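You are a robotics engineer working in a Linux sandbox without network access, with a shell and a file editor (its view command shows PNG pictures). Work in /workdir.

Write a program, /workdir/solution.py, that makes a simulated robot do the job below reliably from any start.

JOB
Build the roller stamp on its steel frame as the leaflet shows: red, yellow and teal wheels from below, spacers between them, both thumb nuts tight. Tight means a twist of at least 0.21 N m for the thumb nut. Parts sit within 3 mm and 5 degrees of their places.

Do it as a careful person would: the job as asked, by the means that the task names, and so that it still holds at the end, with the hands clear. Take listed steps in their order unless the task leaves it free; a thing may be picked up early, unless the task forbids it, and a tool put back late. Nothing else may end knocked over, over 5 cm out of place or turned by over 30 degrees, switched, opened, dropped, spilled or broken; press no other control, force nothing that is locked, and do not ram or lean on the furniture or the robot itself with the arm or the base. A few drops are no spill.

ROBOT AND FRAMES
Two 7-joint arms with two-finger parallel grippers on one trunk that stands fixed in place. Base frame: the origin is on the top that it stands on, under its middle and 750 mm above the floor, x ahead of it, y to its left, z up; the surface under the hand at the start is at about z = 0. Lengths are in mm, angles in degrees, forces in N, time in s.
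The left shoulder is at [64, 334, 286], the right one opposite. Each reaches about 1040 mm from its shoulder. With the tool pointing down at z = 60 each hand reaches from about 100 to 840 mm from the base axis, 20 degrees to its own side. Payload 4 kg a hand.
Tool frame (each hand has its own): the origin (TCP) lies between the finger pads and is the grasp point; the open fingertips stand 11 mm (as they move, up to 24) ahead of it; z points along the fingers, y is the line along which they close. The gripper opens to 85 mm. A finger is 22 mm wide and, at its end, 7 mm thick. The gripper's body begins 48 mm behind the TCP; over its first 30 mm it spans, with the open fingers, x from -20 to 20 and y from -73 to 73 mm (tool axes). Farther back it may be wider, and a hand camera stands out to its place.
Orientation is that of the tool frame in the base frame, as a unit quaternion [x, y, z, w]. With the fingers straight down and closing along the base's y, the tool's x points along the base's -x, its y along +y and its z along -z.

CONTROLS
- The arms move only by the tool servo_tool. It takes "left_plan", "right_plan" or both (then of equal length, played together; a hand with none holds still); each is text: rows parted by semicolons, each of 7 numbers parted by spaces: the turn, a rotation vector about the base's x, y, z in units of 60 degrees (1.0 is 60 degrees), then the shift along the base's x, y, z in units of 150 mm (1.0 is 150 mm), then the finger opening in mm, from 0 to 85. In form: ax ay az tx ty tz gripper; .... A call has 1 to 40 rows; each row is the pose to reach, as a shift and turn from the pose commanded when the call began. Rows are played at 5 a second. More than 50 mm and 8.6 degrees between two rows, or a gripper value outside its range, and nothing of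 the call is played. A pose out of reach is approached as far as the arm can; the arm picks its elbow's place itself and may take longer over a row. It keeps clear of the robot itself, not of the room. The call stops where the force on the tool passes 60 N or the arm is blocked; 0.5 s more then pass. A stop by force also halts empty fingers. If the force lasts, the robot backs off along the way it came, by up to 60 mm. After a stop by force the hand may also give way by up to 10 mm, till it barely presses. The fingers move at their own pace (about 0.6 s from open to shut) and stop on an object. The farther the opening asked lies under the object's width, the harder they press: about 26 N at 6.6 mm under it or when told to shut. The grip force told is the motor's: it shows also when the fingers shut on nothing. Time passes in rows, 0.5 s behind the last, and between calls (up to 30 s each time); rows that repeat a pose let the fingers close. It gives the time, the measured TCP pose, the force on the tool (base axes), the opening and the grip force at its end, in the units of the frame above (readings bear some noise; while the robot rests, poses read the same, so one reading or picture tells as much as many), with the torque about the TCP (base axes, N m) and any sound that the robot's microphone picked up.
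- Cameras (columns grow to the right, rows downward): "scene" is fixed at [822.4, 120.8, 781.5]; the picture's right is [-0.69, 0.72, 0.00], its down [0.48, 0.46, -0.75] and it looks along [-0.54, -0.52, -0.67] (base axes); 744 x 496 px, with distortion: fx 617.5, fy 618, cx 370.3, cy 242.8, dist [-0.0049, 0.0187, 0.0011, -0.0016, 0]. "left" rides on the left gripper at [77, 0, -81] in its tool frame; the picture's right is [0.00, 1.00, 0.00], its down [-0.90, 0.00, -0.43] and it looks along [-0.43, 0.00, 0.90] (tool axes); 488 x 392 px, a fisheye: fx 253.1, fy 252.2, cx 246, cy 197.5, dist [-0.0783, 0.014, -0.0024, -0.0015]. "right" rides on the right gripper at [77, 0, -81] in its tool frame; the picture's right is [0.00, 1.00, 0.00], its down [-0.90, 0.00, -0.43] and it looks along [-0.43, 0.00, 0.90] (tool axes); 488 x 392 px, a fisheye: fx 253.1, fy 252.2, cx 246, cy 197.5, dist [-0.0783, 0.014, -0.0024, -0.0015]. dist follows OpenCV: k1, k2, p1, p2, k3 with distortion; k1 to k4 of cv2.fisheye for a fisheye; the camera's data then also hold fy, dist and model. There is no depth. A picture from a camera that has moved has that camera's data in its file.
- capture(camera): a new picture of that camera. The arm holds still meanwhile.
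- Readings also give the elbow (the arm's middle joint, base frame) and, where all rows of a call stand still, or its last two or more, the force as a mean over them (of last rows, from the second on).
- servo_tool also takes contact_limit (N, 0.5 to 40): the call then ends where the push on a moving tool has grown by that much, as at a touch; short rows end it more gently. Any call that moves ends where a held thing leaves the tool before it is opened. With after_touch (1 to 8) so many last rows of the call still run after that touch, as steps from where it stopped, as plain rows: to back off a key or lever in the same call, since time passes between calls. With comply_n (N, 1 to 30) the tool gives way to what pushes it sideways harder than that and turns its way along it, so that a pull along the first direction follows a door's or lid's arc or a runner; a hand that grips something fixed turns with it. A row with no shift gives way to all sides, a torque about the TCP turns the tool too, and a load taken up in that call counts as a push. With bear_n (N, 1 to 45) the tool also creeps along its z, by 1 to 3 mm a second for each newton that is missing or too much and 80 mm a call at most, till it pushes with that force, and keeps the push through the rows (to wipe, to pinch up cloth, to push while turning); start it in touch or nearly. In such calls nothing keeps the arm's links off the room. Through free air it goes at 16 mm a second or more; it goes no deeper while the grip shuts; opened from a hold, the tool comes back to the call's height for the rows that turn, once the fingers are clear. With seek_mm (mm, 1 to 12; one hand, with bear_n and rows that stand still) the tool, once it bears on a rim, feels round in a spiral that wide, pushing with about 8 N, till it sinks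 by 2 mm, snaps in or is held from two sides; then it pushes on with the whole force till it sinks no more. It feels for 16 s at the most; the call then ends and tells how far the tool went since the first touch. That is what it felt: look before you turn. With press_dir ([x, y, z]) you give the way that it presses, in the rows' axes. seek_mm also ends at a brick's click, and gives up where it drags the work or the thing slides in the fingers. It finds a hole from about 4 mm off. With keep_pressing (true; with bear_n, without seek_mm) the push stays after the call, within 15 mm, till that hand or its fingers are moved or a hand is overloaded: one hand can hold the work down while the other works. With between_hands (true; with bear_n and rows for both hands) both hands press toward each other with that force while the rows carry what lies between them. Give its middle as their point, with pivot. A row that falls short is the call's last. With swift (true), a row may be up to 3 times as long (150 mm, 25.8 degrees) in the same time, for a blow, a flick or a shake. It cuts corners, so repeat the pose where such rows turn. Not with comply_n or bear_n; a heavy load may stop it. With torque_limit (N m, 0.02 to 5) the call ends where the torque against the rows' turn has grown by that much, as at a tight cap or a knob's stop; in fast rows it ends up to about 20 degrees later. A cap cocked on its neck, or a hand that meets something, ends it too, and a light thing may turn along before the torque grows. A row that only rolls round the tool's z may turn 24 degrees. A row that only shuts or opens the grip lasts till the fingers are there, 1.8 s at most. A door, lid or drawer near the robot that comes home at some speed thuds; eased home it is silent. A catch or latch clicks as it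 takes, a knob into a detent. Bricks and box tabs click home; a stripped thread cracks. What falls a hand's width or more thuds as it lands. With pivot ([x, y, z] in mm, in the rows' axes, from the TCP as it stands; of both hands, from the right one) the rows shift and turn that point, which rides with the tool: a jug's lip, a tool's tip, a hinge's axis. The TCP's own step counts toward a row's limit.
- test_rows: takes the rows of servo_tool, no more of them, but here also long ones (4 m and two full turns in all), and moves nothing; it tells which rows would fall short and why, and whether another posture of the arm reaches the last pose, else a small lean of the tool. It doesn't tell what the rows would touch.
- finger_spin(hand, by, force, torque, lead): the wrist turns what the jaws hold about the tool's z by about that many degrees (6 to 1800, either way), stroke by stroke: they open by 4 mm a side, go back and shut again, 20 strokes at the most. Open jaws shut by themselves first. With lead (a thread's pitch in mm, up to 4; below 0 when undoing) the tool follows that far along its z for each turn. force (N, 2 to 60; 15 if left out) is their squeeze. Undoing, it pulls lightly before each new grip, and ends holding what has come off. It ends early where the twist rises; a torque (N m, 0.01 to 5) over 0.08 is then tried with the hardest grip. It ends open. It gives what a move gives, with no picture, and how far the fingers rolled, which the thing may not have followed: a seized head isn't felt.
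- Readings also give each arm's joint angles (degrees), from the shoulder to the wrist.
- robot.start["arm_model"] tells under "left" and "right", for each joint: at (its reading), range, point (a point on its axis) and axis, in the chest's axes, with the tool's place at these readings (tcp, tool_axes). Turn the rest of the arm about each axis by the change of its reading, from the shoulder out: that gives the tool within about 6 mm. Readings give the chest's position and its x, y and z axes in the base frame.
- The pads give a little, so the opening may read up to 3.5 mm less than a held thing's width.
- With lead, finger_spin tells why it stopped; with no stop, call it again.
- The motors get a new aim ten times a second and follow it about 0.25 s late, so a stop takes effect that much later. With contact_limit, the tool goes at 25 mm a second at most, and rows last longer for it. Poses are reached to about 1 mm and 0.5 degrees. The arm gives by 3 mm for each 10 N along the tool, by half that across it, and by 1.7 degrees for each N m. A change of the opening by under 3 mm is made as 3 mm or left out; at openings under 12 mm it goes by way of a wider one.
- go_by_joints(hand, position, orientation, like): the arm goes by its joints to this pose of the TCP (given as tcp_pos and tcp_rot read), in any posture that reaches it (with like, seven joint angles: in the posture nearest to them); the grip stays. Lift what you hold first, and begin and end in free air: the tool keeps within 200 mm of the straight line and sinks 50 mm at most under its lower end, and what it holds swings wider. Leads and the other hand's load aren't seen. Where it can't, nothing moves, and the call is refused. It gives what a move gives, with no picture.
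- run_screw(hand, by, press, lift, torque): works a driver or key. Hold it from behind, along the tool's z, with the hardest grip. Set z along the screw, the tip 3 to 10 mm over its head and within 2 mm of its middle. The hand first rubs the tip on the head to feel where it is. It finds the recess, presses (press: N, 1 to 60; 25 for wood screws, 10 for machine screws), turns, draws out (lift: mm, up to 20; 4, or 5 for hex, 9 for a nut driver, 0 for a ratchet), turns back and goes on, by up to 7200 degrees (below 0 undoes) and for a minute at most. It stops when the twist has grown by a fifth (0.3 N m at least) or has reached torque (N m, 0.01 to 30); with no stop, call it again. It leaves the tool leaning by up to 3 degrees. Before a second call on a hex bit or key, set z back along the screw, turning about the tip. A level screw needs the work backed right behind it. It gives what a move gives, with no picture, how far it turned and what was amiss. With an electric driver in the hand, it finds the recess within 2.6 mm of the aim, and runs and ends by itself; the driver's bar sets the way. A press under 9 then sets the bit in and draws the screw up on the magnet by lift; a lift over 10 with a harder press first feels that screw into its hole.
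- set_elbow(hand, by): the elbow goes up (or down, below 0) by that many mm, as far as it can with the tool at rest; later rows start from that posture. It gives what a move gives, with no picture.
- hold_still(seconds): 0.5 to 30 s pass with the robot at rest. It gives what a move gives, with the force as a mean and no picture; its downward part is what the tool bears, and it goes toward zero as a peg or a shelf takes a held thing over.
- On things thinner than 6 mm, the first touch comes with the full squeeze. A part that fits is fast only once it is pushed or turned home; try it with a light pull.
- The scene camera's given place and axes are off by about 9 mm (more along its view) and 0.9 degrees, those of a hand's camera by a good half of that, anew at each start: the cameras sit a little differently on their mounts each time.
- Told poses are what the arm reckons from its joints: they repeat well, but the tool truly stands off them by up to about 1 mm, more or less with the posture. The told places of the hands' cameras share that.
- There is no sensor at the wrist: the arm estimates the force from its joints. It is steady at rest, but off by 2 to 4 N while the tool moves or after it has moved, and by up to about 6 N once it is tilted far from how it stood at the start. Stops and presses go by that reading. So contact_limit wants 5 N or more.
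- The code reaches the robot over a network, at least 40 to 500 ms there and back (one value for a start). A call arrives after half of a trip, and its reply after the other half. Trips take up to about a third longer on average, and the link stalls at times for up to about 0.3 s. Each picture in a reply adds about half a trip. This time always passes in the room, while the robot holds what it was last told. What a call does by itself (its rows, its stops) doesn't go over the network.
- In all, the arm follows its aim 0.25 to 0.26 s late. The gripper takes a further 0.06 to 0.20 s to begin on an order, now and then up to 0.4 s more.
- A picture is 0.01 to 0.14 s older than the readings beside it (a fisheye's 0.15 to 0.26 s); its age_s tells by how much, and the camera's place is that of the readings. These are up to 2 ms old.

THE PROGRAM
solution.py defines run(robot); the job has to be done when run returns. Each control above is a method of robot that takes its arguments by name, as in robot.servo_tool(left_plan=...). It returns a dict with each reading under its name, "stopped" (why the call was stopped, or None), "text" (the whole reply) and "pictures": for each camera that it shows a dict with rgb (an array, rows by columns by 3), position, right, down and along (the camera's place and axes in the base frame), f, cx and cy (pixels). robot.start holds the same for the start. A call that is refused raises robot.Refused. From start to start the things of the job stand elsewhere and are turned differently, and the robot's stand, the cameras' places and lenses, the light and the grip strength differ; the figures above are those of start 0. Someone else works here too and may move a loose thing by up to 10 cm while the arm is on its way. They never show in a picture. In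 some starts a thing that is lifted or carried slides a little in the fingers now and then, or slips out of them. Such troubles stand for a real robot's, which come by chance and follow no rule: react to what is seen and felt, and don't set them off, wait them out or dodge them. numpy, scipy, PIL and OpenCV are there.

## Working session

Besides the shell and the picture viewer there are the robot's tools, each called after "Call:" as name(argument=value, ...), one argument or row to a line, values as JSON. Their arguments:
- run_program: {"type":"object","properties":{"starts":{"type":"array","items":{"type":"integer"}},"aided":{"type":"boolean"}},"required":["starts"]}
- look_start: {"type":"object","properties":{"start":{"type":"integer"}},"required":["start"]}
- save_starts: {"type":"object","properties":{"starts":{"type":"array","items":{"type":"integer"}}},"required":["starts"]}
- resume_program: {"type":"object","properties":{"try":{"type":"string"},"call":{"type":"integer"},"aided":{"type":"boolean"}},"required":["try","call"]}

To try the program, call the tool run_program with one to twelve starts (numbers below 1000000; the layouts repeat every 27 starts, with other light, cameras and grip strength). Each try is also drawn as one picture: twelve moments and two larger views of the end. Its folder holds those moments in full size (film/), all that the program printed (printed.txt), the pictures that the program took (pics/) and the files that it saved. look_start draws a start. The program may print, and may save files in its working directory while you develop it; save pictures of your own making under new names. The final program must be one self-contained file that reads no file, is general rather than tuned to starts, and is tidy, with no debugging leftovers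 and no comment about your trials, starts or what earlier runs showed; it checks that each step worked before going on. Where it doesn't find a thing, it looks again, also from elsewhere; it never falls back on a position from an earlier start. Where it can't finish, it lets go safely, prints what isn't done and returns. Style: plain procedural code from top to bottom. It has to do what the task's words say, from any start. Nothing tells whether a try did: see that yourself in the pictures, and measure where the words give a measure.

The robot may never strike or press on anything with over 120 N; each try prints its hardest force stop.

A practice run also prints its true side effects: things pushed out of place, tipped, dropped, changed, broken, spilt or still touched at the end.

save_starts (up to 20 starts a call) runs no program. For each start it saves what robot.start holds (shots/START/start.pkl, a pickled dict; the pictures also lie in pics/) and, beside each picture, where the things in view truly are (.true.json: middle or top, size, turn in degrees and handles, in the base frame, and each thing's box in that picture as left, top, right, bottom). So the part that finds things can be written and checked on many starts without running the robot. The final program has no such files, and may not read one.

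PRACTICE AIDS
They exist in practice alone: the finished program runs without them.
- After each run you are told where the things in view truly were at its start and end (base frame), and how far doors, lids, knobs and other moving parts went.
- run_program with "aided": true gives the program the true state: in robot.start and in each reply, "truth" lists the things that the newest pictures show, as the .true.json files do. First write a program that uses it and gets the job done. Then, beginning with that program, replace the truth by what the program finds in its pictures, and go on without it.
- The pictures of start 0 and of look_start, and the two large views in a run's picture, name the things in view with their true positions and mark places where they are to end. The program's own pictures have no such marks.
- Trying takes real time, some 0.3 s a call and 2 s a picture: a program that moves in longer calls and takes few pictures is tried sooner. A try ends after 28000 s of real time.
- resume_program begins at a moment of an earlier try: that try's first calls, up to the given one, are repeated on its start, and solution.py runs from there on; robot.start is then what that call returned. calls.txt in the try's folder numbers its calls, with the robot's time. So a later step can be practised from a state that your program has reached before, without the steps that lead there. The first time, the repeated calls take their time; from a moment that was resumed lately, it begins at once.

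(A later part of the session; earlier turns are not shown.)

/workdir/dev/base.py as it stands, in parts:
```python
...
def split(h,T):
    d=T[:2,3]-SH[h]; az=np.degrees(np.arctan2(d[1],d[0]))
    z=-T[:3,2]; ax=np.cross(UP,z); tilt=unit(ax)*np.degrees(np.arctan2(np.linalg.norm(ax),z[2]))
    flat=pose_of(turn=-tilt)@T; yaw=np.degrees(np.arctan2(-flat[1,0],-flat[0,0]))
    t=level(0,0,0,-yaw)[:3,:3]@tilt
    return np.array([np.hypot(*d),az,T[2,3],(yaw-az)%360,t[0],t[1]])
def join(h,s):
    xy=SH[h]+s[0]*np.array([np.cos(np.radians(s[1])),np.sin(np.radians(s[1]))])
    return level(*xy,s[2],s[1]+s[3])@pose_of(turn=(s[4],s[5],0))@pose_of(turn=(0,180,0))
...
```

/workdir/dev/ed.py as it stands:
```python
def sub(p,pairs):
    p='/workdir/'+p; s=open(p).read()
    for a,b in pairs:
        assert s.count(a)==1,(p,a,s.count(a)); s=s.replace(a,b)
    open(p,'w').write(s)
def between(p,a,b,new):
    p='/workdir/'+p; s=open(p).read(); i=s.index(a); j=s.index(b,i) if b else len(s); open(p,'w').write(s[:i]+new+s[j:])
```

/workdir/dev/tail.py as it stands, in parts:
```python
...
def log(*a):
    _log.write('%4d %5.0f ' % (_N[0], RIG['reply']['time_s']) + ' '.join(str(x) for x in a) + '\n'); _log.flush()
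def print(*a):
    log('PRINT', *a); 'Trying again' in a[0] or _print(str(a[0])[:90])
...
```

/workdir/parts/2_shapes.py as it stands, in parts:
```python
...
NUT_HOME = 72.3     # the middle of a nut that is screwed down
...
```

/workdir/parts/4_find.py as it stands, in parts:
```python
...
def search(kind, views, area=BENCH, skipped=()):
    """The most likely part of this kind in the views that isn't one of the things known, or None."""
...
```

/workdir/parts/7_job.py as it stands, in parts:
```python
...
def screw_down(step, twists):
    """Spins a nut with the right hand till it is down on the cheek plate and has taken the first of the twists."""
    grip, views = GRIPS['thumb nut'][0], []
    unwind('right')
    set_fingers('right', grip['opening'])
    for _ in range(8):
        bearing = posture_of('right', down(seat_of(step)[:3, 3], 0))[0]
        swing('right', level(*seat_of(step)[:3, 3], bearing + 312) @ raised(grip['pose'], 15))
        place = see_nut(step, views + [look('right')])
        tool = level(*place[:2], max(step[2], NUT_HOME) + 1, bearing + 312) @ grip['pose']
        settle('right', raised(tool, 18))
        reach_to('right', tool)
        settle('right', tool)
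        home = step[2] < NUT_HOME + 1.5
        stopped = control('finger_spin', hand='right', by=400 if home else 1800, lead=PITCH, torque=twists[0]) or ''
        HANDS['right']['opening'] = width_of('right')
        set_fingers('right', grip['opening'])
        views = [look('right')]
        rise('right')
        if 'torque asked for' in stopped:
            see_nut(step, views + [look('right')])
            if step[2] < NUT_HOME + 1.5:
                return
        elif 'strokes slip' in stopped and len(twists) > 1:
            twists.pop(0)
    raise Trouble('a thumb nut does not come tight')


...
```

```bash
cd /workdir; cat > dev/t26.py <<'EOF'
import glob,re,sys,numpy as np
for run in sorted(sum((glob.glob('/workdir/runs/'+p) for p in sys.argv[1:]),[])):
    out=[];last=None
    for l in open(run+'/log.txt'):
        if 'finger_spin' in l:
            why='T' if 'torque asked' in l else 'S' if 'strokes slip' in l else '-' 
            m=re.search(r'fingers rolled: (\S+)',l); out.append('%s%.0f'%(why,float(m.group(1))) if m else why+'?')
        m=re.search(r'  nut (\S+) \[([^\]]*)\]',l)
        if m:
            z=float(m.group(2).split()[2])
            if last!=m.group(1): out.append('|')
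            last=m.group(1); out.append('%.1f'%z)
    print(run.split('start')[1],' '.join(out))
EOF
python3 dev/t26.py '031*' '038*' '041*' '042*'
```

```text
81 | 79.8 -1030 75.6 -1030 73.3 T160 72.5 | 80.4 -1030 76.9 -1030 73.3 S131 72.4 T56 72.6 | 72.7 T32 72.8 | 72.7 T1 72.6
82 | 80.5 -1030 77.3 -1030 73.4 T186 72.6 | 80.8 -1030 77.5 -1030 73.9 S157 73.0 T48 73.1 | 72.7 T11 72.6 | 73.2 T48 73.5
83 | 79.6 -1030 77.5 -1030 73.6 T169 71.9 | 80.2 -1030 76.7 -1030 73.7 T204 73.4 | 72.3 T22 71.6 | 72.7 T12 72.5
84 | 80.0 -1030 77.0 -1030 73.1 T186 73.0 | 80.0 -1030 76.7 -1030 73.0 T163 72.2 | 72.9 T11 73.0 | 72.5 T2 72.2
85 | 80.0 -1030 77.1 -1030 74.1 T186 72.7 | 79.9 -1030 76.7 -1030 73.1 T319 72.9 | 72.7 T11 72.4 | 72.5 T54 72.6
86 | 80.2 -1030 76.8 -1030 72.1 T161 72.6 | 80.2 -1030 76.3 -1030 72.5 T220 73.0 | 71.9 T32 71.9 | 72.9 T11 72.6
87 | 80.1 -1030 77.1 -1030 73.5 T186 71.9 | 80.0 -1030 76.6 -1030 73.0 T195 73.0 | 72.4 T12 71.6 | 72.7 T12 72.6
88 | 79.8 -1030 76.7 -1030 73.4 T186 72.6 | 80.0 -1030 76.4 -1030 72.6 T184 72.7 | 72.4 T12 71.7 | 72.5 T12 72.4
89 
90 | 79.9 -1030 75.6 -1030 72.6 T161 72.5 | 80.0 -1030 76.9 -1030 73.5 S166 72.2 T31 72.5 | 72.5 T2 72.5 | 72.4 T22 72.3
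91 | 80.1 -1030 76.8 -1030 73.0 T161 73.0 | 79.9 -1030 75.6 -1030 72.2 T179 72.4 | 72.7 T1 72.5 | 72.2 T21 72.2
92 | 80.0 -1030 75.6 -1030 73.5 T219 72.5 | 80.5 -1030 76.5 -1030 72.9 T194 73.2 | 72.7 T22 72.4 | 72.9 T21 72.8
108 | 80.0 -1030 77.5 -1030 73.7 T161 73.3 | 79.9 -1030 75.6 -1030 72.0 S157 72.5 T1 71.9 | 73.3 T1 73.1 | 71.9 T2 71.7
109 | 80.0 -1030 75.7 -1030 72.3 T161 72.0 | 79.8 -1030 75.8 -1030 72.4 T220 72.7 | 71.8 T1 71.7 | 72.5 T2 72.2
110 | 80.5 -1030 77.0 -1030 73.6 T186 72.5 | 80.6 -1030 76.8 -1030 72.6 T172 72.7 | 73.0 T2 73.2 | 72.8 T2 72.9
111 | 80.1 -1030 76.6 -1030 73.1 T161 71.8 | 80.2 -1030 76.6 -1030 73.0 T180 72.8 | 71.8 T1 71.9 | 72.9 T11 72.8
112 | 80.4 -1030 77.8 -1030 73.7 T175 74.1 74.2 T11 73.8 | 80.5 -1030 76.8 -1030 73.3 T185 73.2 | 73.4 T11 72.6 | 73.2 T11 73.2
113 | 80.0 -1030 76.6 -1030 73.7 T186 72.2 | 80.7 -1030 77.7 -1030 74.1 T211 73.8 73.3 T2 73.5 | 72.4 T12 72.1 | 73.7 T2 73.6
114 | 80.1 -1030 76.5 -1030 73.6 T186 72.5 | 80.2 -1030 76.2 -1030 72.9 T229 73.0 | 72.6 T2 72.9 | 72.9 T2 72.6
115 | 79.9 -1030 75.8 -1030 72.6 T169 72.5 | 79.9 -1030 76.3 -1030 72.7 T194 72.5 | 71.9 T22 72.0 | 72.5 T21 72.2
116 | 80.2 -1030 77.4 -1030 73.8 T195 72.5 | 80.1 -1030 76.9 -1030 73.6 T211 73.3 | 72.9 T22 72.8 | 72.7 T29 72.4
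117 | 80.1 -1030 76.9 -1030 72.8 T194 72.3 | 79.8 -1030 76.8 -1030 73.2 T204 72.6 | 72.6 T22 72.6 | 72.3 T11 72.1
118 | 80.6 -1030 77.2 -1030 73.6 T161 71.9 | 80.2 -1030 76.7 -1030 73.3 T245 73.2 | 72.3 T2 72.4 | 72.9 T2 72.8
119 | 80.0 -1030 76.9 -1030 73.4 T161 72.8 | 80.0 -1030 75.8 -1030 73.1 T245 72.8 | 72.6 T1 72.6 | 72.4 T11 72.4
95 | 79.8 -1030 76.3 -1030 73.1 T161 73.0 | 79.8 -1030 76.0 -1030 72.8 T186 72.7 | 72.9 T2 72.4 | 72.3 T12 72.2
96 | 80.1 -1030 78.7 -1030 73.8 T161 73.8 74.1 T31 74.1 74.1 T1 74.1 74.0 T2 74.0 74.0 T2 74.1 73.9 T2 73.9 73.7 T11 73.8 | 80.2 -1030 77.1 -1030 73.6 T154 72.8 | 73.6 T11 73.6 | 72.8 T11 72.8
```

```bash
cd /workdir; cat > /tmp/e4.py <<'EOF'
exec(open('/workdir/dev/ed.py').read())
sub('parts/7_job.py',[("""            if step[2] < NUT_HOME + 1.5:
                return""","""            if step[2] < NUT_HOME + 3:
                return""")])
EOF
python3 /tmp/e4.py; python3 dev/t22.py '038*' '032*' '031*' '030*' '029*' '027*' 2>&1 | tail -30 | cut -c1-200; dev/mk
```

```text
 0 038_start108 frL3.2* haL0.5* hold2 6s
 1 038_start109 frL1.0* hold2 4s
 2 038_start110 frL0.6* haR6.9* hold2 7s
 3 038_start111 frL0.7* hold2 4s
 4 038_start112 frR4.2* hold2 3s
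 5 038_start113 haL0.1* frL1.7* hold2 6s
 6 038_start114 haL0.0* frL1.6* hold2 6s
 7 038_start115 haR0.0* frL3.9* hold2 6s
 8 038_start116 frL1.4* haL5.2* haL4.8* hold2 15s
 9 038_start117 frL3.6* hold2 4s
10 038_start118 frL1.1* hold2 3s
11 038_start119 haL0.5* frL1.7* hold2 6s
12 032_start93 frL1.8* haL4.8* haL5.1* hold2 10s
13 032_start94 frL1.7* haL3.6* hold2 5s
14 032_start95 frL1.0* hold2 3s
15 032_start96 haL4.6* frL2.1* haL4.8* hold2 10s
16 032_start97 haR4.8* frL0.8* hold2 6s
17 032_start98 frR4.3* haR2.1 chL1.7 hold2 3s
18 032_start99 haL0.0* frL0.8* hold2 6s
19 032_start100 frL0.7* hold2 3s
20 032_start101 frL1.4* hold2 3s
21 032_start102 haR4.7* frL1.4* haL4.6* chR2.2 hold2 10s
22 032_start103 frL1.5* hold2 4s
23 030_start77 frL0.8* hold2 3s
24 027_start51 frL0.7* hold2 3s
25 027_start52 haR0.0* frL2.2* hold2 6s
26 027_start53 frR4.0* chR1.8 hold2 3s
```

Call:
run_program(
  starts=[120,121,122,123,124,125,126,127,128,129,130,131],
)

```text
start 120: the program ran to its end; ended at 1222 s after 630 calls; force stops 0; side effects: none; picture: runs/043_start120/film.png
truly, at the start (base frame, mm): roller frame middle [183.0, -345.0, 39.0], turned 81.0 degrees; red pattern wheel middle [265.0, -587.0, 14.0], turned -9.0 degrees; yellow pattern wheel middle [187.0, -695.0, 14.0], turned 66.0 degrees; teal pattern wheel middle [284.0, -698.0, 14.0], turned -166.0 degrees; spacer middle [359.0, -703.0, 13.0], turned -145.0 degrees; spacer middle [355.0, -652.0, 13.0], turned -140.0 degrees; ink roller middle [352.0, -567.0, 35.0], turned -84.0 degrees; roller handle middle [141.0, -232.0, 14.0], turned -175.0 degrees; cheek plate middle [160.0, -84.0, 20.0], turned 87.0 degrees; thumb nut middle [325.0, -132.0, 15.0], turned -93.0 degrees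; thumb nut middle [324.0, -37.0, 15.0], turned 67.0 degrees; blue pattern wheel middle [178.0, -596.0, 14.0], turned 16.0 degrees; wheel board middle [270.0, -637.0, 4.0], turned 96.0 degrees; leaflet middle [-102.0, -670.0, 133.0], turned 89.0 degrees; handle board middle [239.0, -88.0, 9.0], turned 87.0 degrees
truly, at the end (base frame, mm): roller frame middle [323.0, -342.0, 39.0], turned 89.0 degrees; red pattern wheel middle [322.0, -397.0, 11.0], turned -115.0 degrees; yellow pattern wheel middle [322.0, -396.0, 32.0], turned 5.0 degrees; roller handle middle [324.0, -262.0, 32.0], turned 89.0 degrees; cheek plate middle [323.0, -343.0, 62.0], turned 88.0 degrees; thumb nut middle [324.0, -284.0, 73.0], turned -138.0 degrees; thumb nut middle [322.0, -396.0, 72.0], turned 17.0 degrees; wheel board middle [270.0, -637.0, 4.0], turned 96.0 degrees; blue pattern wheel middle [178.0, -596.0, 14.0], turned 16.0 degrees; green fabric ink bottle middle [92.0, 425.0, 31.0], turned 80.0 degrees; napkin middle [159.0, 188.0, 20.0], its own corners [[187.0, 268.0, 0.0], [286.0, 162.0, 0.0], [122.0, 57.0, 0.0], [19.0, 144.0, 0.0]], 36% lying open; leaflet middle [-102.0, -670.0, 133.0], turned 89.0 degrees
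The roller stamp is built and both thumb nuts are tight.

start 121: the program ran to its end; ended at 1358 s after 539 calls; force stops 0; side effects: none; picture: runs/043_start121/film.png
truly, at the start (base frame, mm): roller frame middle [197.0, -385.0, 39.0], turned 112.0 degrees; red pattern wheel middle [187.0, -549.0, 14.0], turned -11.0 degrees; yellow pattern wheel middle [105.0, -654.0, 14.0], turned 64.0 degrees; teal pattern wheel middle [193.0, -649.0, 14.0], turned 14.0 degrees; spacer middle [282.0, -661.0, 13.0], turned -86.0 degrees; spacer middle [288.0, -616.0, 13.0], turned -76.0 degrees; ink roller middle [274.0, -532.0, 35.0], turned -86.0 degrees; roller handle middle [94.0, -40.0, 27.0], turned 89.0 degrees; cheek plate middle [182.0, -138.0, 20.0], turned 99.0 degrees; thumb nut middle [354.0, -152.0, 15.0], turned -81.0 degrees; thumb nut middle [342.0, -73.0, 15.0], turned -81.0 degrees; wheel board middle [190.0, -599.0, 4.0], turned 94.0 degrees; blue pattern wheel middle [99.0, -554.0, 14.0], turned 14.0 degrees; leaflet middle [-178.0, -592.0, 133.0], turned 89.0 degrees; handle board middle [261.0, -126.0, 9.0], turned 99.0 degrees
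truly, at the end (base frame, mm): roller frame middle [314.0, -340.0, 39.0], turned 85.0 degrees; red pattern wheel middle [310.0, -394.0, 11.0], turned 30.0 degrees; yellow pattern wheel middle [310.0, -393.0, 32.0], turned -2.0 degrees; teal pattern wheel middle [310.0, -394.0, 53.0], turned 85.0 degrees; roller handle middle [319.0, -260.0, 32.0], turned 86.0 degrees; cheek plate middle [314.0, -340.0, 62.0], turned 86.0 degrees; thumb nut middle [319.0, -282.0, 73.0], turned -180.0 degrees; thumb nut middle [310.0, -394.0, 72.0], turned -106.0 degrees; ink dauber middle [367.0, 430.0, 26.0], turned -90.0 degrees; square printing block middle [300.0, 425.0, 23.0], turned -86.0 degrees; violet fabric ink bottle middle [230.0, 428.0, 31.0], turned 80.0 degrees; wheel board middle [190.0, -599.0, 4.0], turned 94.0 degrees; round printing block middle [160.0, 430.0, 23.0], turned -90.0 degrees; blue pattern wheel middle [99.0, -554.0, 14.0], turned 14.0 degrees; green fabric ink bottle middle [92.0, 425.0, 31.0], turned 80.0 degrees; napkin middle [159.0, 188.0, 20.0], its own corners [[187.0, 268.0, 0.0], [286.0, 162.0, 0.0], [122.0, 57.0, 0.0], [19.0, 144.0, 0.0]], 36% lying open
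The roller stamp is built and both thumb nuts are tight.

start 122: the program ran to its end; ended at 1274 s after 551 calls; force stops 0; side effects: none; picture: runs/043_start122/film.png
truly, at the start (base frame, mm): roller frame middle [229.0, -320.0, 39.0], turned -33.0 degrees; red pattern wheel middle [229.0, -539.0, 14.0], turned -24.0 degrees; yellow pattern wheel middle [126.0, -623.0, 14.0], turned 51.0 degrees; teal pattern wheel middle [213.0, -637.0, 14.0], turned 1.0 degrees; spacer middle [297.0, -669.0, 13.0], turned -99.0 degrees; spacer middle [307.0, -608.0, 13.0], turned -99.0 degrees; ink roller middle [318.0, -541.0, 35.0], turned -99.0 degrees; roller handle middle [210.0, -159.0, 35.0], turned 57.0 degrees; cheek plate middle [119.0, -78.0, 20.0], turned 91.0 degrees; thumb nut middle [288.0, -115.0, 15.0], turned -89.0 degrees; thumb nut middle [287.0, -35.0, 15.0], turned -89.0 degrees; wheel board middle [221.0, -588.0, 4.0], turned 81.0 degrees; blue pattern wheel middle [142.0, -524.0, 14.0], turned 1.0 degrees; leaflet middle [-122.0, -673.0, 133.0], turned 80.0 degrees
truly, at the end (base frame, mm): roller frame middle [316.0, -340.0, 39.0], turned 83.0 degrees; red pattern wheel middle [310.0, -394.0, 11.0], turned 92.0 degrees; yellow pattern wheel middle [309.0, -394.0, 32.0], turned 117.0 degrees; teal pattern wheel middle [310.0, -394.0, 53.0], turned 53.0 degrees; ink roller middle [315.0, -353.0, 32.0], turned 104.0 degrees; roller handle middle [325.0, -259.0, 32.0], turned 84.0 degrees; cheek plate middle [316.0, -340.0, 62.0], turned 83.0 degrees; thumb nut middle [323.0, -283.0, 73.0], turned -85.0 degrees; thumb nut middle [310.0, -394.0, 72.0], turned -99.0 degrees; wheel board middle [221.0, -588.0, 4.0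], turned 81.0 degrees; blue pattern wheel middle [142.0, -524.0, 14.0], turned 1.0 degrees; napkin middle [159.0, 188.0, 20.0], its own corners [[187.0, 268.0, 0.0], [286.0, 162.0, 0.0], [122.0, 57.0, 0.0], [19.0, 144.0, 0.0]], 36% lying open; leaflet middle [-122.0, -673.0, 133.0], turned 80.0 degrees
The roller stamp is built and both thumb nuts are tight.

start 123: the program ran to its end; ended at 1243 s after 587 calls; force stops 0; side effects: none; picture: runs/043_start123/film.png
truly, at the start (base frame, mm): roller frame middle [173.0, -344.0, 39.0], turned 71.0 degrees; red pattern wheel middle [203.0, -609.0, 14.0], turned -8.0 degrees; yellow pattern wheel middle [127.0, -718.0, 14.0], turned 67.0 degrees; teal pattern wheel middle [214.0, -708.0, 14.0], turned 17.0 degrees; spacer middle [311.0, -694.0, 13.0], turned 179.0 degrees; spacer middle [296.0, -655.0, 13.0], turned -83.0 degrees; ink roller middle [302.0, -594.0, 35.0], turned -173.0 degrees; roller handle middle [311.0, -245.0, 14.0], turned -15.0 degrees; cheek plate middle [177.0, -95.0, 20.0], turned 92.0 degrees; thumb nut middle [347.0, -129.0, 15.0], turned -88.0 degrees; thumb nut middle [344.0, -49.0, 15.0], turned -88.0 degrees; wheel board middle [208.0, -659.0, 4.0], turned 97.0 degrees; blue pattern wheel middle [115.0, -619.0, 14.0], turned 17.0 degrees; handle board middle [257.0, -92.0, 9.0], turned 92.0 degrees; leaflet middle [-102.0, -607.0, 133.0], turned 91.0 degrees
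truly, at the end (base frame, mm): roller frame middle [325.0, -345.0, 39.0], turned 90.0 degrees; red pattern wheel middle [325.0, -399.0, 11.0], turned -71.0 degrees; yellow pattern wheel middle [326.0, -399.0, 32.0], turned 143.0 degrees; teal pattern wheel middle [326.0, -399.0, 53.0], turned -126.0 degrees; roller handle middle [324.0, -264.0, 32.0], turned 91.0 degrees; cheek plate middle [325.0, -345.0, 62.0], turned 90.0 degrees; thumb nut middle [325.0, -287.0, 73.0], turned -7.0 degrees; thumb nut middle [326.0, -399.0, 72.0], turned -46.0 degrees; wheel board middle [208.0, -659.0, 4.0], turned 97.0 degrees; blue pattern wheel middle [115.0, -619.0, 14.0], turned 17.0 degrees; napkin middle [159.0, 188.0, 20.0], its own corners [[187.0, 268.0, 0.0], [286.0, 162.0, 0.0], [122.0, 57.0, 0.0], [19.0, 144.0, 0.0]], 36% lying open; leaflet middle [-102.0, -607.0, 133.0], turned 91.0 degrees
The roller stamp is built and both thumb nuts are tight.

start 124: the program ran to its end; ended at 1213 s after 604 calls; force stops 0; side effects: none; picture: runs/043_start124/film.png
truly, at the start (base frame, mm): roller frame middle [243.0, -330.0, 39.0], turned 135.0 degrees; red pattern wheel middle [219.0, -511.0, 14.0], turned -20.0 degrees; yellow pattern wheel middle [123.0, -603.0, 14.0], turned 55.0 degrees; teal pattern wheel middle [210.0, -610.0, 14.0], turned 5.0 degrees; spacer middle [296.0, -636.0, 13.0], turned -95.0 degrees; spacer middle [302.0, -574.0, 13.0], turned -95.0 degrees; ink roller middle [308.0, -507.0, 35.0], turned -95.0 degrees; roller handle middle [318.0, -223.0, 14.0], turned 2.0 degrees; cheek plate middle [186.0, -88.0, 20.0], turned 95.0 degrees; thumb nut middle [357.0, -113.0, 15.0], turned -85.0 degrees; thumb nut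 middle [349.0, -44.0, 15.0], turned -111.0 degrees; handle board middle [266.0, -81.0, 9.0], turned 95.0 degrees; wheel board middle [215.0, -561.0, 4.0], turned 85.0 degrees; blue pattern wheel middle [132.0, -503.0, 14.0], turned 5.0 degrees; napkin middle [159.0, 188.0, 20.0], its own corners [[187.0, 268.0, 0.0], [286.0, 162.0, 0.0], [122.0, 57.0, 0.0], [19.0, 144.0, 0.0]], 36% lying open; leaflet middle [-135.0, -580.0, 133.0], turned 93.0 degrees
truly, at the end (base frame, mm): roller frame middle [325.0, -345.0, 39.0], turned 92.0 degrees; red pattern wheel middle [326.0, -399.0, 11.0], turned 85.0 degrees; yellow pattern wheel middle [326.0, -399.0, 32.0], turned 117.0 degrees; teal pattern wheel middle [326.0, -399.0, 53.0], turned -69.0 degrees; roller handle middle [323.0, -263.0, 32.0], turned 92.0 degrees; cheek plate middle [325.0, -344.0, 62.0], turned 91.0 degrees; thumb nut middle [323.0, -287.0, 73.0], turned -19.0 degrees; thumb nut middle [326.0, -399.0, 72.0], turned -93.0 degrees; wheel board middle [215.0, -561.0, 4.0], turned 85.0 degrees; blue pattern wheel middle [132.0, -503.0, 14.0], turned 5.0 degrees; napkin middle [159.0, 188.0, 20.0], its own corners [[187.0, 268.0, 0.0], [286.0, 162.0, 0.0], [122.0, 57.0, 0.0], [19.0, 144.0, 0.0]], 36% lying open; leaflet middle [-135.0, -580.0, 133.0], turned 93.0 degrees
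The roller stamp is built and both thumb nuts are tight.

start 125: the program ran to its end; ended at 1057 s after 514 calls; force stops 0; side effects: none; picture: runs/043_start125/film.png
truly, at the start (base frame, mm): roller frame middle [156.0, -363.0, 39.0], turned 88.0 degrees; red pattern wheel middle [252.0, -519.0, 14.0], turned -14.0 degrees; yellow pattern wheel middle [147.0, -628.0, 14.0], turned -54.0 degrees; teal pattern wheel middle [255.0, -619.0, 14.0], turned 11.0 degrees; spacer middle [343.0, -635.0, 13.0], turned -89.0 degrees; spacer middle [342.0, -573.0, 13.0], turned -89.0 degrees; ink roller middle [358.0, -494.0, 35.0], turned 19.0 degrees; roller handle middle [165.0, -162.0, 35.0], turned -90.0 degrees; cheek plate middle [107.0, -132.0, 20.0], turned 90.0 degrees; thumb nut middle [275.0, -172.0, 15.0], turned -90.0 degrees; thumb nut middle [287.0, -85.0, 15.0], turned 167.0 degrees; wheel board middle [254.0, -569.0, 4.0], turned 91.0 degrees; blue pattern wheel middle [164.0, -521.0, 14.0], turned 11.0 degrees; leaflet middle [-110.0, -687.0, 133.0], turned 100.0 degrees
truly, at the end (base frame, mm): roller frame middle [326.0, -369.0, 39.0], turned 89.0 degrees; red pattern wheel middle [325.0, -423.0, 11.0], turned -17.0 degrees; yellow pattern wheel middle [324.0, -423.0, 32.0], turned -114.0 degrees; teal pattern wheel middle [324.0, -423.0, 53.0], turned -78.0 degrees; roller handle middle [326.0, -288.0, 32.0], turned 90.0 degrees; cheek plate middle [326.0, -369.0, 62.0], turned 89.0 degrees; thumb nut middle [327.0, -311.0, 73.0], turned 153.0 degrees; thumb nut middle [325.0, -423.0, 72.0], turned 28.0 degrees; wheel board middle [254.0, -569.0, 4.0], turned 91.0 degrees; blue pattern wheel middle [164.0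, -521.0, 14.0], turned 11.0 degrees; napkin middle [159.0, 188.0, 20.0], its own corners [[187.0, 268.0, 0.0], [286.0, 162.0, 0.0], [122.0, 57.0, 0.0], [19.0, 144.0, 0.0]], 36% lying open; leaflet middle [-110.0, -687.0, 133.0], turned 100.0 degrees
The roller stamp is built and both thumb nuts are tight.

start 126: the program ran to its end; ended at 1432 s after 631 calls; force stops 0; side effects: none; picture: runs/043_start126/film.png
truly, at the start (base frame, mm): roller frame middle [212.0, -355.0, 39.0], turned 79.0 degrees; red pattern wheel middle [250.0, -606.0, 14.0], turned -4.0 degrees; yellow pattern wheel middle [184.0, -722.0, 14.0], turned 71.0 degrees; teal pattern wheel middle [271.0, -718.0, 14.0], turned -95.0 degrees; spacer middle [360.0, -705.0, 13.0], turned -79.0 degrees; spacer middle [348.0, -644.0, 13.0], turned -79.0 degrees; ink roller middle [316.0, -568.0, 35.0], turned -24.0 degrees; roller handle middle [332.0, -202.0, 35.0], turned 23.0 degrees; cheek plate middle [162.0, -139.0, 20.0], turned 103.0 degrees; thumb nut middle [335.0, -139.0, 15.0], turned -77.0 degrees; thumb nut middle [316.0, -61.0, 15.0], turned -77.0 degrees; handle board middle [240.0, -120.0, 9.0], turned 103.0 degrees; blue pattern wheel middle [164.0, -624.0, 14.0], turned 21.0 degrees; wheel board middle [260.0, -655.0, 4.0], turned 101.0 degrees; leaflet middle [-126.0, -677.0, 133.0], turned 92.0 degrees; napkin middle [159.0, 188.0, 20.0], its own corners [[187.0, 268.0, 0.0], [286.0, 162.0, 0.0], [122.0, 57.0, 0.0], [19.0, 144.0, 0.0]], 36% lying open
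truly, at the end (base frame, mm): roller frame middle [322.0, -341.0, 39.0], turned 89.0 degrees; red pattern wheel middle [321.0, -395.0, 11.0], turned -167.0 degrees; yellow pattern wheel middle [321.0, -395.0, 32.0], turned 145.0 degrees; teal pattern wheel middle [321.0, -395.0, 53.0], turned 148.0 degrees; roller handle middle [323.0, -260.0, 32.0], turned 89.0 degrees; cheek plate middle [321.0, -341.0, 62.0], turned 89.0 degrees; thumb nut middle [323.0, -283.0, 73.0], turned 134.0 degrees; thumb nut middle [321.0, -395.0, 72.0], turned 155.0 degrees; wheel board middle [260.0, -655.0, 4.0], turned 101.0 degrees; blue pattern wheel middle [164.0, -624.0, 14.0], turned 21.0 degrees; round printing block middle [160.0, 430.0, 23.0], turned -90.0 degrees; green fabric ink bottle middle [92.0, 425.0, 31.0], turned 80.0 degrees; napkin middle [159.0, 188.0, 20.0], its own corners [[187.0, 268.0, 0.0], [286.0, 162.0, 0.0], [122.0, 57.0, 0.0], [19.0, 144.0, 0.0]], 36% lying open; leaflet middle [-126.0, -677.0, 133.0], turned 92.0 degrees
The roller stamp is built and both thumb nuts are tight.

start 127: the program ran to its end; ended at 1067 s after 497 calls; force stops 0; side effects: none; picture: runs/043_start127/film.png
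truly, at the start (base frame, mm): roller frame middle [220.0, -349.0, 39.0], turned 96.0 degrees; red pattern wheel middle [242.0, -577.0, 14.0], turned -9.0 degrees; yellow pattern wheel middle [112.0, -654.0, 14.0], turned 45.0 degrees; teal pattern wheel middle [197.0, -677.0, 14.0], turned -5.0 degrees; spacer middle [263.0, -719.0, 13.0], turned 25.0 degrees; spacer middle [294.0, -656.0, 13.0], turned -105.0 degrees; ink roller middle [311.0, -590.0, 35.0], turned -105.0 degrees; roller handle middle [218.0, -66.0, 35.0], turned 80.0 degrees; cheek plate middle [145.0, -89.0, 20.0], turned 80.0 degrees; thumb nut middle [303.0, -158.0, 15.0], turned -100.0 degrees; thumb nut middle [317.0, -80.0, 15.0], turned -100.0 degrees; leaflet middle [-106.0, -665.0, 133.0], turned 94.0 degrees; blue pattern wheel middle [137.0, -558.0, 14.0], turned -5.0 degrees; wheel board middle [210.0, -628.0, 4.0], turned 75.0 degrees; handle board middle [223.0, -104.0, 9.0], turned 80.0 degrees
truly, at the end (base frame, mm): roller frame middle [324.0, -351.0, 39.0], turned 89.0 degrees; red pattern wheel middle [323.0, -405.0, 11.0], turned 112.0 degrees; yellow pattern wheel middle [324.0, -404.0, 32.0], turned 150.0 degrees; teal pattern wheel middle [323.0, -405.0, 53.0], turned 86.0 degrees; ink roller middle [324.0, -364.0, 32.0], turned 135.0 degrees; roller handle middle [325.0, -270.0, 32.0], turned 90.0 degrees; cheek plate middle [325.0, -350.0, 62.0], turned 90.0 degrees; thumb nut middle [325.0, -293.0, 73.0], turned 144.0 degrees; thumb nut middle [324.0, -405.0, 72.0], turned -81.0 degrees; wheel board middle [210.0, -628.0, 4.0], turned 75.0 degrees; blue pattern wheel middle [137.0, -558.0, 14.0], turned -5.0 degrees; napkin middle [159.0, 188.0, 20.0], its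 own corners [[187.0, 268.0, 0.0], [286.0, 162.0, 0.0], [122.0, 57.0, 0.0], [19.0, 144.0, 0.0]], 36% lying open; leaflet middle [-106.0, -665.0, 133.0], turned 94.0 degrees
The roller stamp is built and both thumb nuts are tight.

start 128: the program ran to its end; ended at 1119 s after 488 calls; force stops 0; side effects: none; picture: runs/043_start128/film.png
truly, at the start (base frame, mm): roller frame middle [204.0, -368.0, 39.0], turned 96.0 degrees; red pattern wheel middle [197.0, -578.0, 14.0], turned -8.0 degrees; yellow pattern wheel middle [138.0, -701.0, 14.0], turned 10.0 degrees; teal pattern wheel middle [208.0, -677.0, 14.0], turned 17.0 degrees; spacer middle [298.0, -685.0, 13.0], turned -83.0 degrees; spacer middle [296.0, -641.0, 13.0], turned 58.0 degrees; ink roller middle [283.0, -556.0, 35.0], turned -83.0 degrees; roller handle middle [239.0, -116.0, 35.0], turned 102.0 degrees; cheek plate middle [156.0, -133.0, 20.0], turned 102.0 degrees; thumb nut middle [328.0, -136.0, 15.0], turned -78.0 degrees; thumb nut middle [325.0, -46.0, 15.0], turned 168.0 degrees; blue pattern wheel middle [110.0, -588.0, 14.0], turned 17.0 degrees; wheel board middle [203.0, -627.0, 4.0], turned 97.0 degrees; leaflet middle [-112.0, -695.0, 133.0], turned 75.0 degrees; handle board middle [234.0, -116.0, 9.0], turned 102.0 degrees
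truly, at the end (base frame, mm): roller frame middle [322.0, -343.0, 39.0], turned 89.0 degrees; red pattern wheel middle [320.0, -397.0, 11.0], turned 66.0 degrees; yellow pattern wheel middle [320.0, -397.0, 32.0], turned -66.0 degrees; teal pattern wheel middle [321.0, -397.0, 53.0], turned 121.0 degrees; spacer middle [320.0, -397.0, 42.0], turned 168.0 degrees; spacer middle [320.0, -397.0, 21.0], turned -114.0 degrees; ink roller middle [321.0, -357.0, 32.0], turned 34.0 degrees; roller handle middle [323.0, -262.0, 32.0], turned 89.0 degrees; cheek plate middle [323.0, -343.0, 62.0], turned 89.0 degrees; thumb nut middle [323.0, -285.0, 73.0], turned -3.0 degrees; thumb nut middle [320.0, -397.0, 72.0], turned -148.0 degrees; wheel board middle [203.0, -627.0, 4.0], turned 97.0 degrees; blue pattern wheel middle [110.0, -588.0, 14.0], turned 17.0 degrees; napkin middle [159.0, 188.0, 20.0], its own corners [[187.0, 268.0, 0.0], [286.0, 162.0, 0.0], [122.0, 57.0, 0.0], [19.0, 144.0, 0.0]], 36% lying open; leaflet middle [-112.0, -695.0, 133.0], turned 75.0 degrees
The roller stamp is built and both thumb nuts are tight.

start 129: the program ran to its end; ended at 1406 s after 564 calls; force stops 0; side effects: none; picture: runs/043_start129/film.png
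truly, at the start (base frame, mm): roller frame middle [205.0, -375.0, 39.0], turned 108.0 degrees; red pattern wheel middle [178.0, -613.0, 14.0], turned 3.0 degrees; yellow pattern wheel middle [126.0, -735.0, 14.0], turned 78.0 degrees; teal pattern wheel middle [209.0, -708.0, 14.0], turned 28.0 degrees; spacer middle [299.0, -697.0, 13.0], turned -72.0 degrees; spacer middle [282.0, -651.0, 13.0], turned -135.0 degrees; ink roller middle [258.0, -574.0, 35.0], turned -72.0 degrees; roller handle middle [319.0, -243.0, 14.0], turned -176.0 degrees; cheek plate middle [139.0, -113.0, 20.0], turned 97.0 degrees; thumb nut middle [311.0, -132.0, 15.0], turned -83.0 degrees; thumb nut middle [285.0, -55.0, 15.0], turned -25.0 degrees; blue pattern wheel middle [95.0, -640.0, 14.0], turned 28.0 degrees; wheel board middle [194.0, -660.0, 4.0], turned 108.0 degrees; leaflet middle [-141.0, -609.0, 133.0], turned 86.0 degrees; handle board middle [219.0, -103.0, 9.0], turned 97.0 degrees
truly, at the end (base frame, mm): roller frame middle [322.0, -341.0, 39.0], turned 89.0 degrees; red pattern wheel middle [321.0, -395.0, 11.0], turned 74.0 degrees; yellow pattern wheel middle [321.0, -395.0, 32.0], turned -178.0 degrees; teal pattern wheel middle [321.0, -395.0, 53.0], turned 102.0 degrees; ink roller middle [322.0, -354.0, 32.0], turned 77.0 degrees; roller handle middle [323.0, -259.0, 32.0], turned 89.0 degrees; cheek plate middle [322.0, -340.0, 62.0], turned 89.0 degrees; thumb nut middle [323.0, -283.0, 73.0], turned -155.0 degrees; thumb nut middle [321.0, -395.0, 72.0], turned -6.0 degrees; wheel board middle [194.0, -660.0, 4.0], turned 108.0 degrees; blue pattern wheel middle [95.0, -640.0, 14.0], turned 28.0 degrees; napkin middle [159.0, 188.0, 20.0], its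 own corners [[187.0, 268.0, 0.0], [286.0, 162.0, 0.0], [122.0, 57.0, 0.0], [19.0, 144.0, 0.0]], 36% lying open; leaflet middle [-141.0, -609.0, 133.0], turned 86.0 degrees
The roller stamp is built and both thumb nuts are tight.

start 130: the program ran to its end; ended at 1328 s after 507 calls; force stops 0; side effects: none; picture: runs/043_start130/film.png
truly, at the start (base frame, mm): roller frame middle [197.0, -348.0, 39.0], turned 83.0 degrees; red pattern wheel middle [185.0, -543.0, 14.0], turned 63.0 degrees; yellow pattern wheel middle [98.0, -629.0, 14.0], turned 58.0 degrees; teal pattern wheel middle [176.0, -646.0, 14.0], turned -95.0 degrees; spacer middle [274.0, -653.0, 13.0], turned -92.0 degrees; spacer middle [276.0, -592.0, 13.0], turned -92.0 degrees; ink roller middle [278.0, -524.0, 35.0], turned -92.0 degrees; roller handle middle [185.0, -185.0, 35.0], turned 94.0 degrees; cheek plate middle [128.0, -142.0, 20.0], turned 88.0 degrees; thumb nut middle [274.0, -194.0, 15.0], turned -73.0 degrees; thumb nut middle [297.0, -108.0, 15.0], turned -92.0 degrees; wheel board middle [188.0, -582.0, 4.0], turned 88.0 degrees; blue pattern wheel middle [102.0, -530.0, 14.0], turned 8.0 degrees; leaflet middle [-136.0, -670.0, 133.0], turned 82.0 degrees
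truly, at the end (base frame, mm): roller frame middle [329.0, -341.0, 39.0], turned 81.0 degrees; red pattern wheel middle [320.0, -394.0, 11.0], turned 114.0 degrees; yellow pattern wheel middle [320.0, -394.0, 32.0], turned 139.0 degrees; teal pattern wheel middle [320.0, -394.0, 53.0], turned 16.0 degrees; ink roller middle [326.0, -354.0, 32.0], turned 140.0 degrees; roller handle middle [341.0, -262.0, 32.0], turned 81.0 degrees; cheek plate middle [328.0, -342.0, 62.0], turned 81.0 degrees; thumb nut middle [338.0, -284.0, 73.0], turned -118.0 degrees; thumb nut middle [320.0, -394.0, 72.0], turned -56.0 degrees; wheel board middle [188.0, -582.0, 4.0], turned 88.0 degrees; blue pattern wheel middle [102.0, -530.0, 14.0], turned 8.0 degrees; napkin middle [159.0, 188.0, 20.0], its own corners [[187.0, 268.0, 0.0], [286.0, 162.0, 0.0], [122.0, 57.0, 0.0], [19.0, 144.0, 0.0]], 36% lying open; leaflet middle [-136.0, -670.0, 133.0], turned 82.0 degrees
The roller stamp is built and both thumb nuts are tight.

start 131: the program ran to its end; ended at 1210 s after 539 calls; force stops 0; side effects: none; picture: runs/043_start131/film.png
truly, at the start (base frame, mm): roller frame middle [243.0, -344.0, 39.0], turned 74.0 degrees; red pattern wheel middle [209.0, -584.0, 14.0], turned -6.0 degrees; yellow pattern wheel middle [138.0, -697.0, 14.0], turned 69.0 degrees; teal pattern wheel middle [225.0, -683.0, 14.0], turned 19.0 degrees; spacer middle [309.0, -666.0, 13.0], turned 80.0 degrees; spacer middle [305.0, -626.0, 13.0], turned -81.0 degrees; ink roller middle [294.0, -558.0, 35.0], turned -81.0 degrees; roller handle middle [244.0, -174.0, 35.0], turned 74.0 degrees; cheek plate middle [168.0, -81.0, 20.0], turned 75.0 degrees; thumb nut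 middle [319.0, -164.0, 15.0], turned -105.0 degrees; thumb nut middle [340.0, -87.0, 15.0], turned -105.0 degrees; wheel board middle [217.0, -634.0, 4.0], turned 99.0 degrees; blue pattern wheel middle [122.0, -599.0, 14.0], turned 19.0 degrees; handle board middle [245.0, -102.0, 9.0], turned 75.0 degrees; leaflet middle [-142.0, -654.0, 133.0], turned 84.0 degrees
truly, at the end (base frame, mm): roller frame middle [321.0, -357.0, 39.0], turned 87.0 degrees; red pattern wheel middle [318.0, -411.0, 11.0], turned -82.0 degrees; yellow pattern wheel middle [318.0, -411.0, 32.0], turned 150.0 degrees; teal pattern wheel middle [318.0, -410.0, 53.0], turned 108.0 degrees; ink roller middle [320.0, -370.0, 32.0], turned -148.0 degrees; roller handle middle [324.0, -275.0, 32.0], turned 87.0 degrees; cheek plate middle [320.0, -357.0, 62.0], turned 87.0 degrees; thumb nut middle [324.0, -299.0, 73.0], turned -17.0 degrees; thumb nut middle [318.0, -411.0, 72.0], turned -54.0 degrees; wheel board middle [217.0, -634.0, 4.0], turned 99.0 degrees; blue pattern wheel middle [122.0, -599.0, 14.0], turned 19.0 degrees; napkin middle [159.0, 188.0, 20.0], its own corners [[187.0, 268.0, 0.0], [286.0, 162.0, 0.0], [122.0, 57.0, 0.0], [19.0, 144.0, 0.0]], 36% lying open; leaflet middle [-142.0, -654.0, 133.0], turned 84.0 degrees
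The roller stamp is built and both thumb nuts are tight.
```

```bash
cd /workdir; dev/ev $(cd runs; ls -d 043_*); python3 dev/t26.py '043*'; ls runs/043_start120 | grep -v state_; ls runs/043_start120/film
```

```text
120 | 23:SURVEY []; 39:put frameL; 260:put handleL; 285:put handleL; 379:put plateR; real 1757 cpu 130
121 | 23:SURVEY []; 45:put frameL; 47:slid frameL 2.0/2.6/3°; 128:replan yellowR; 269:put handleL; real 1859 cpu 108
122 | 23:SURVEY []; 42:put frameL; 44:slid frameL 3.0/0.2/3°(redR); 229:slid tealR 0.6/7.3/4°; real 1860 cpu 106
123 | 23:SURVEY []; 41:put handleL; 66:put frameL(tealR); 305:put handleL; 346:!the left arm fell short of its aim(handleL); real 1690 cpu 118
124 | 23:SURVEY []; 41:put handleR(frameL); 99:put frameL; 387:NOTHREAD plateR; real 1682 cpu 116
125 | 23:SURVEY []; 40:put frameR; 87:replan spacerR; real 1614 cpu 100
126 | 23:SURVEY []; 44:put handleL; 47:slid handleL 0.2/0.0/-0°; 70:put frameL; 90:replan redR(plateL)(plateR); 372:plateR cost6.2; 388:put plateR(plateR); real 1838 cpu 125
127 | 23:SURVEY []; 43:put frameL; real 1589 cpu 97
128 | 23:SURVEY []; 44:put frameL; real 1652 cpu 97
129 | 23:SURVEY []; 35:replan handleR; 53:put handleR; 79:put frameL; 81:slid frameL 3.4/4.2/5°; 297:put handleL; 300:slid handleL 0.3/-0.0/-0°; real 1787 cpu 121
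130 | 23:SURVEY []; 44:put frameL; real 1794 cpu 108
131 | 23:SURVEY []; 39:put frameL; 156:replan spacerR; 310:slid plateR 0.1/2.8/-2°; real 1768 cpu 102
120 | 79.6 -1030 75.6 -1030 72.5 T161 72.7 | 79.9 -1030 76.6 -1030 73.1 T211 72.7 | 72.4 T1 72.1 | 72.3 T30 72.2
121 | 80.1 -1030 77.1 -1030 73.5 T170 71.7 | 79.9 -1030 75.7 -1030 72.6 T180 72.5 | 72.4 T31 72.9 | 72.2 -400 72.5 T349 72.7
122 | 80.1 -1030 76.6 -1030 73.0 T186 72.3 | 80.1 -1030 77.0 -1030 73.8 T294 73.4 | 72.8 -400 73.2 T349 72.7 | 72.9 T356 72.8
123 | 79.9 -1030 76.6 -1030 72.9 T161 72.5 | 80.5 -1030 77.0 -1030 73.7 T229 72.7 | 72.4 T32 72.5 | 72.7 T2 72.8
124 | 80.1 -1030 76.6 -1030 73.8 T161 72.8 | 80.5 -1030 77.1 -1030 73.6 T245 72.4 | 72.8 T1 72.9 | 72.9 T2 73.1
125 | 80.0 -1030 78.1 -1030 73.6 T161 72.7 | 79.8 -1030 76.1 -1030 72.5 T185 72.6 | 72.2 T1 72.4 | 72.3 T12 72.1
126 | 80.2 -1030 76.8 -1030 73.9 T186 72.0 | 80.2 -1030 77.5 -1030 73.6 S132 72.0 T27 72.6 | 72.4 T22 72.4 | 72.9 T32 72.6
127 | 80.0 -1030 75.9 -1030 73.4 T186 72.4 | 80.0 -1030 76.5 -1030 73.1 T230 72.7 | 72.6 T12 72.7 | 72.4 T2 72.2
128 | 80.1 -1030 77.5 -1030 72.7 T210 72.7 | 79.9 -1030 75.5 -1030 72.4 T186 72.4 | 72.5 T22 72.6 | 72.2 T11 72.3
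129 | 80.2 -1030 77.6 -1030 73.6 T161 71.8 | 80.2 -1030 77.5 -1030 73.8 T180 72.6 | 72.9 T1 73.2 | 72.8 T11 72.4
130 | 80.2 -1030 76.9 -1030 73.7 T185 71.7 | 80.0 -1030 76.7 -1030 73.2 T141 72.9 | 72.8 T2 72.3 | 72.7 T17 72.8
131 | 80.0 -1030 77.3 -1030 73.6 T161 71.4 | 80.2 -1030 77.2 -1030 73.9 S132 72.1 T61 72.4 | 72.6 T55 72.8 | 72.4 T11 72.4
calls.txt
film
film.png
log.txt
pics
printed.txt
solution.py
00_0s.png
01_68s.png
02_92s.png
03_133s.png
04_192s.png
05_241s.png
06_336s.png
07_420s.png
08_579s.png
09_894s.png
10_1016s.png
11_1222s.png
```

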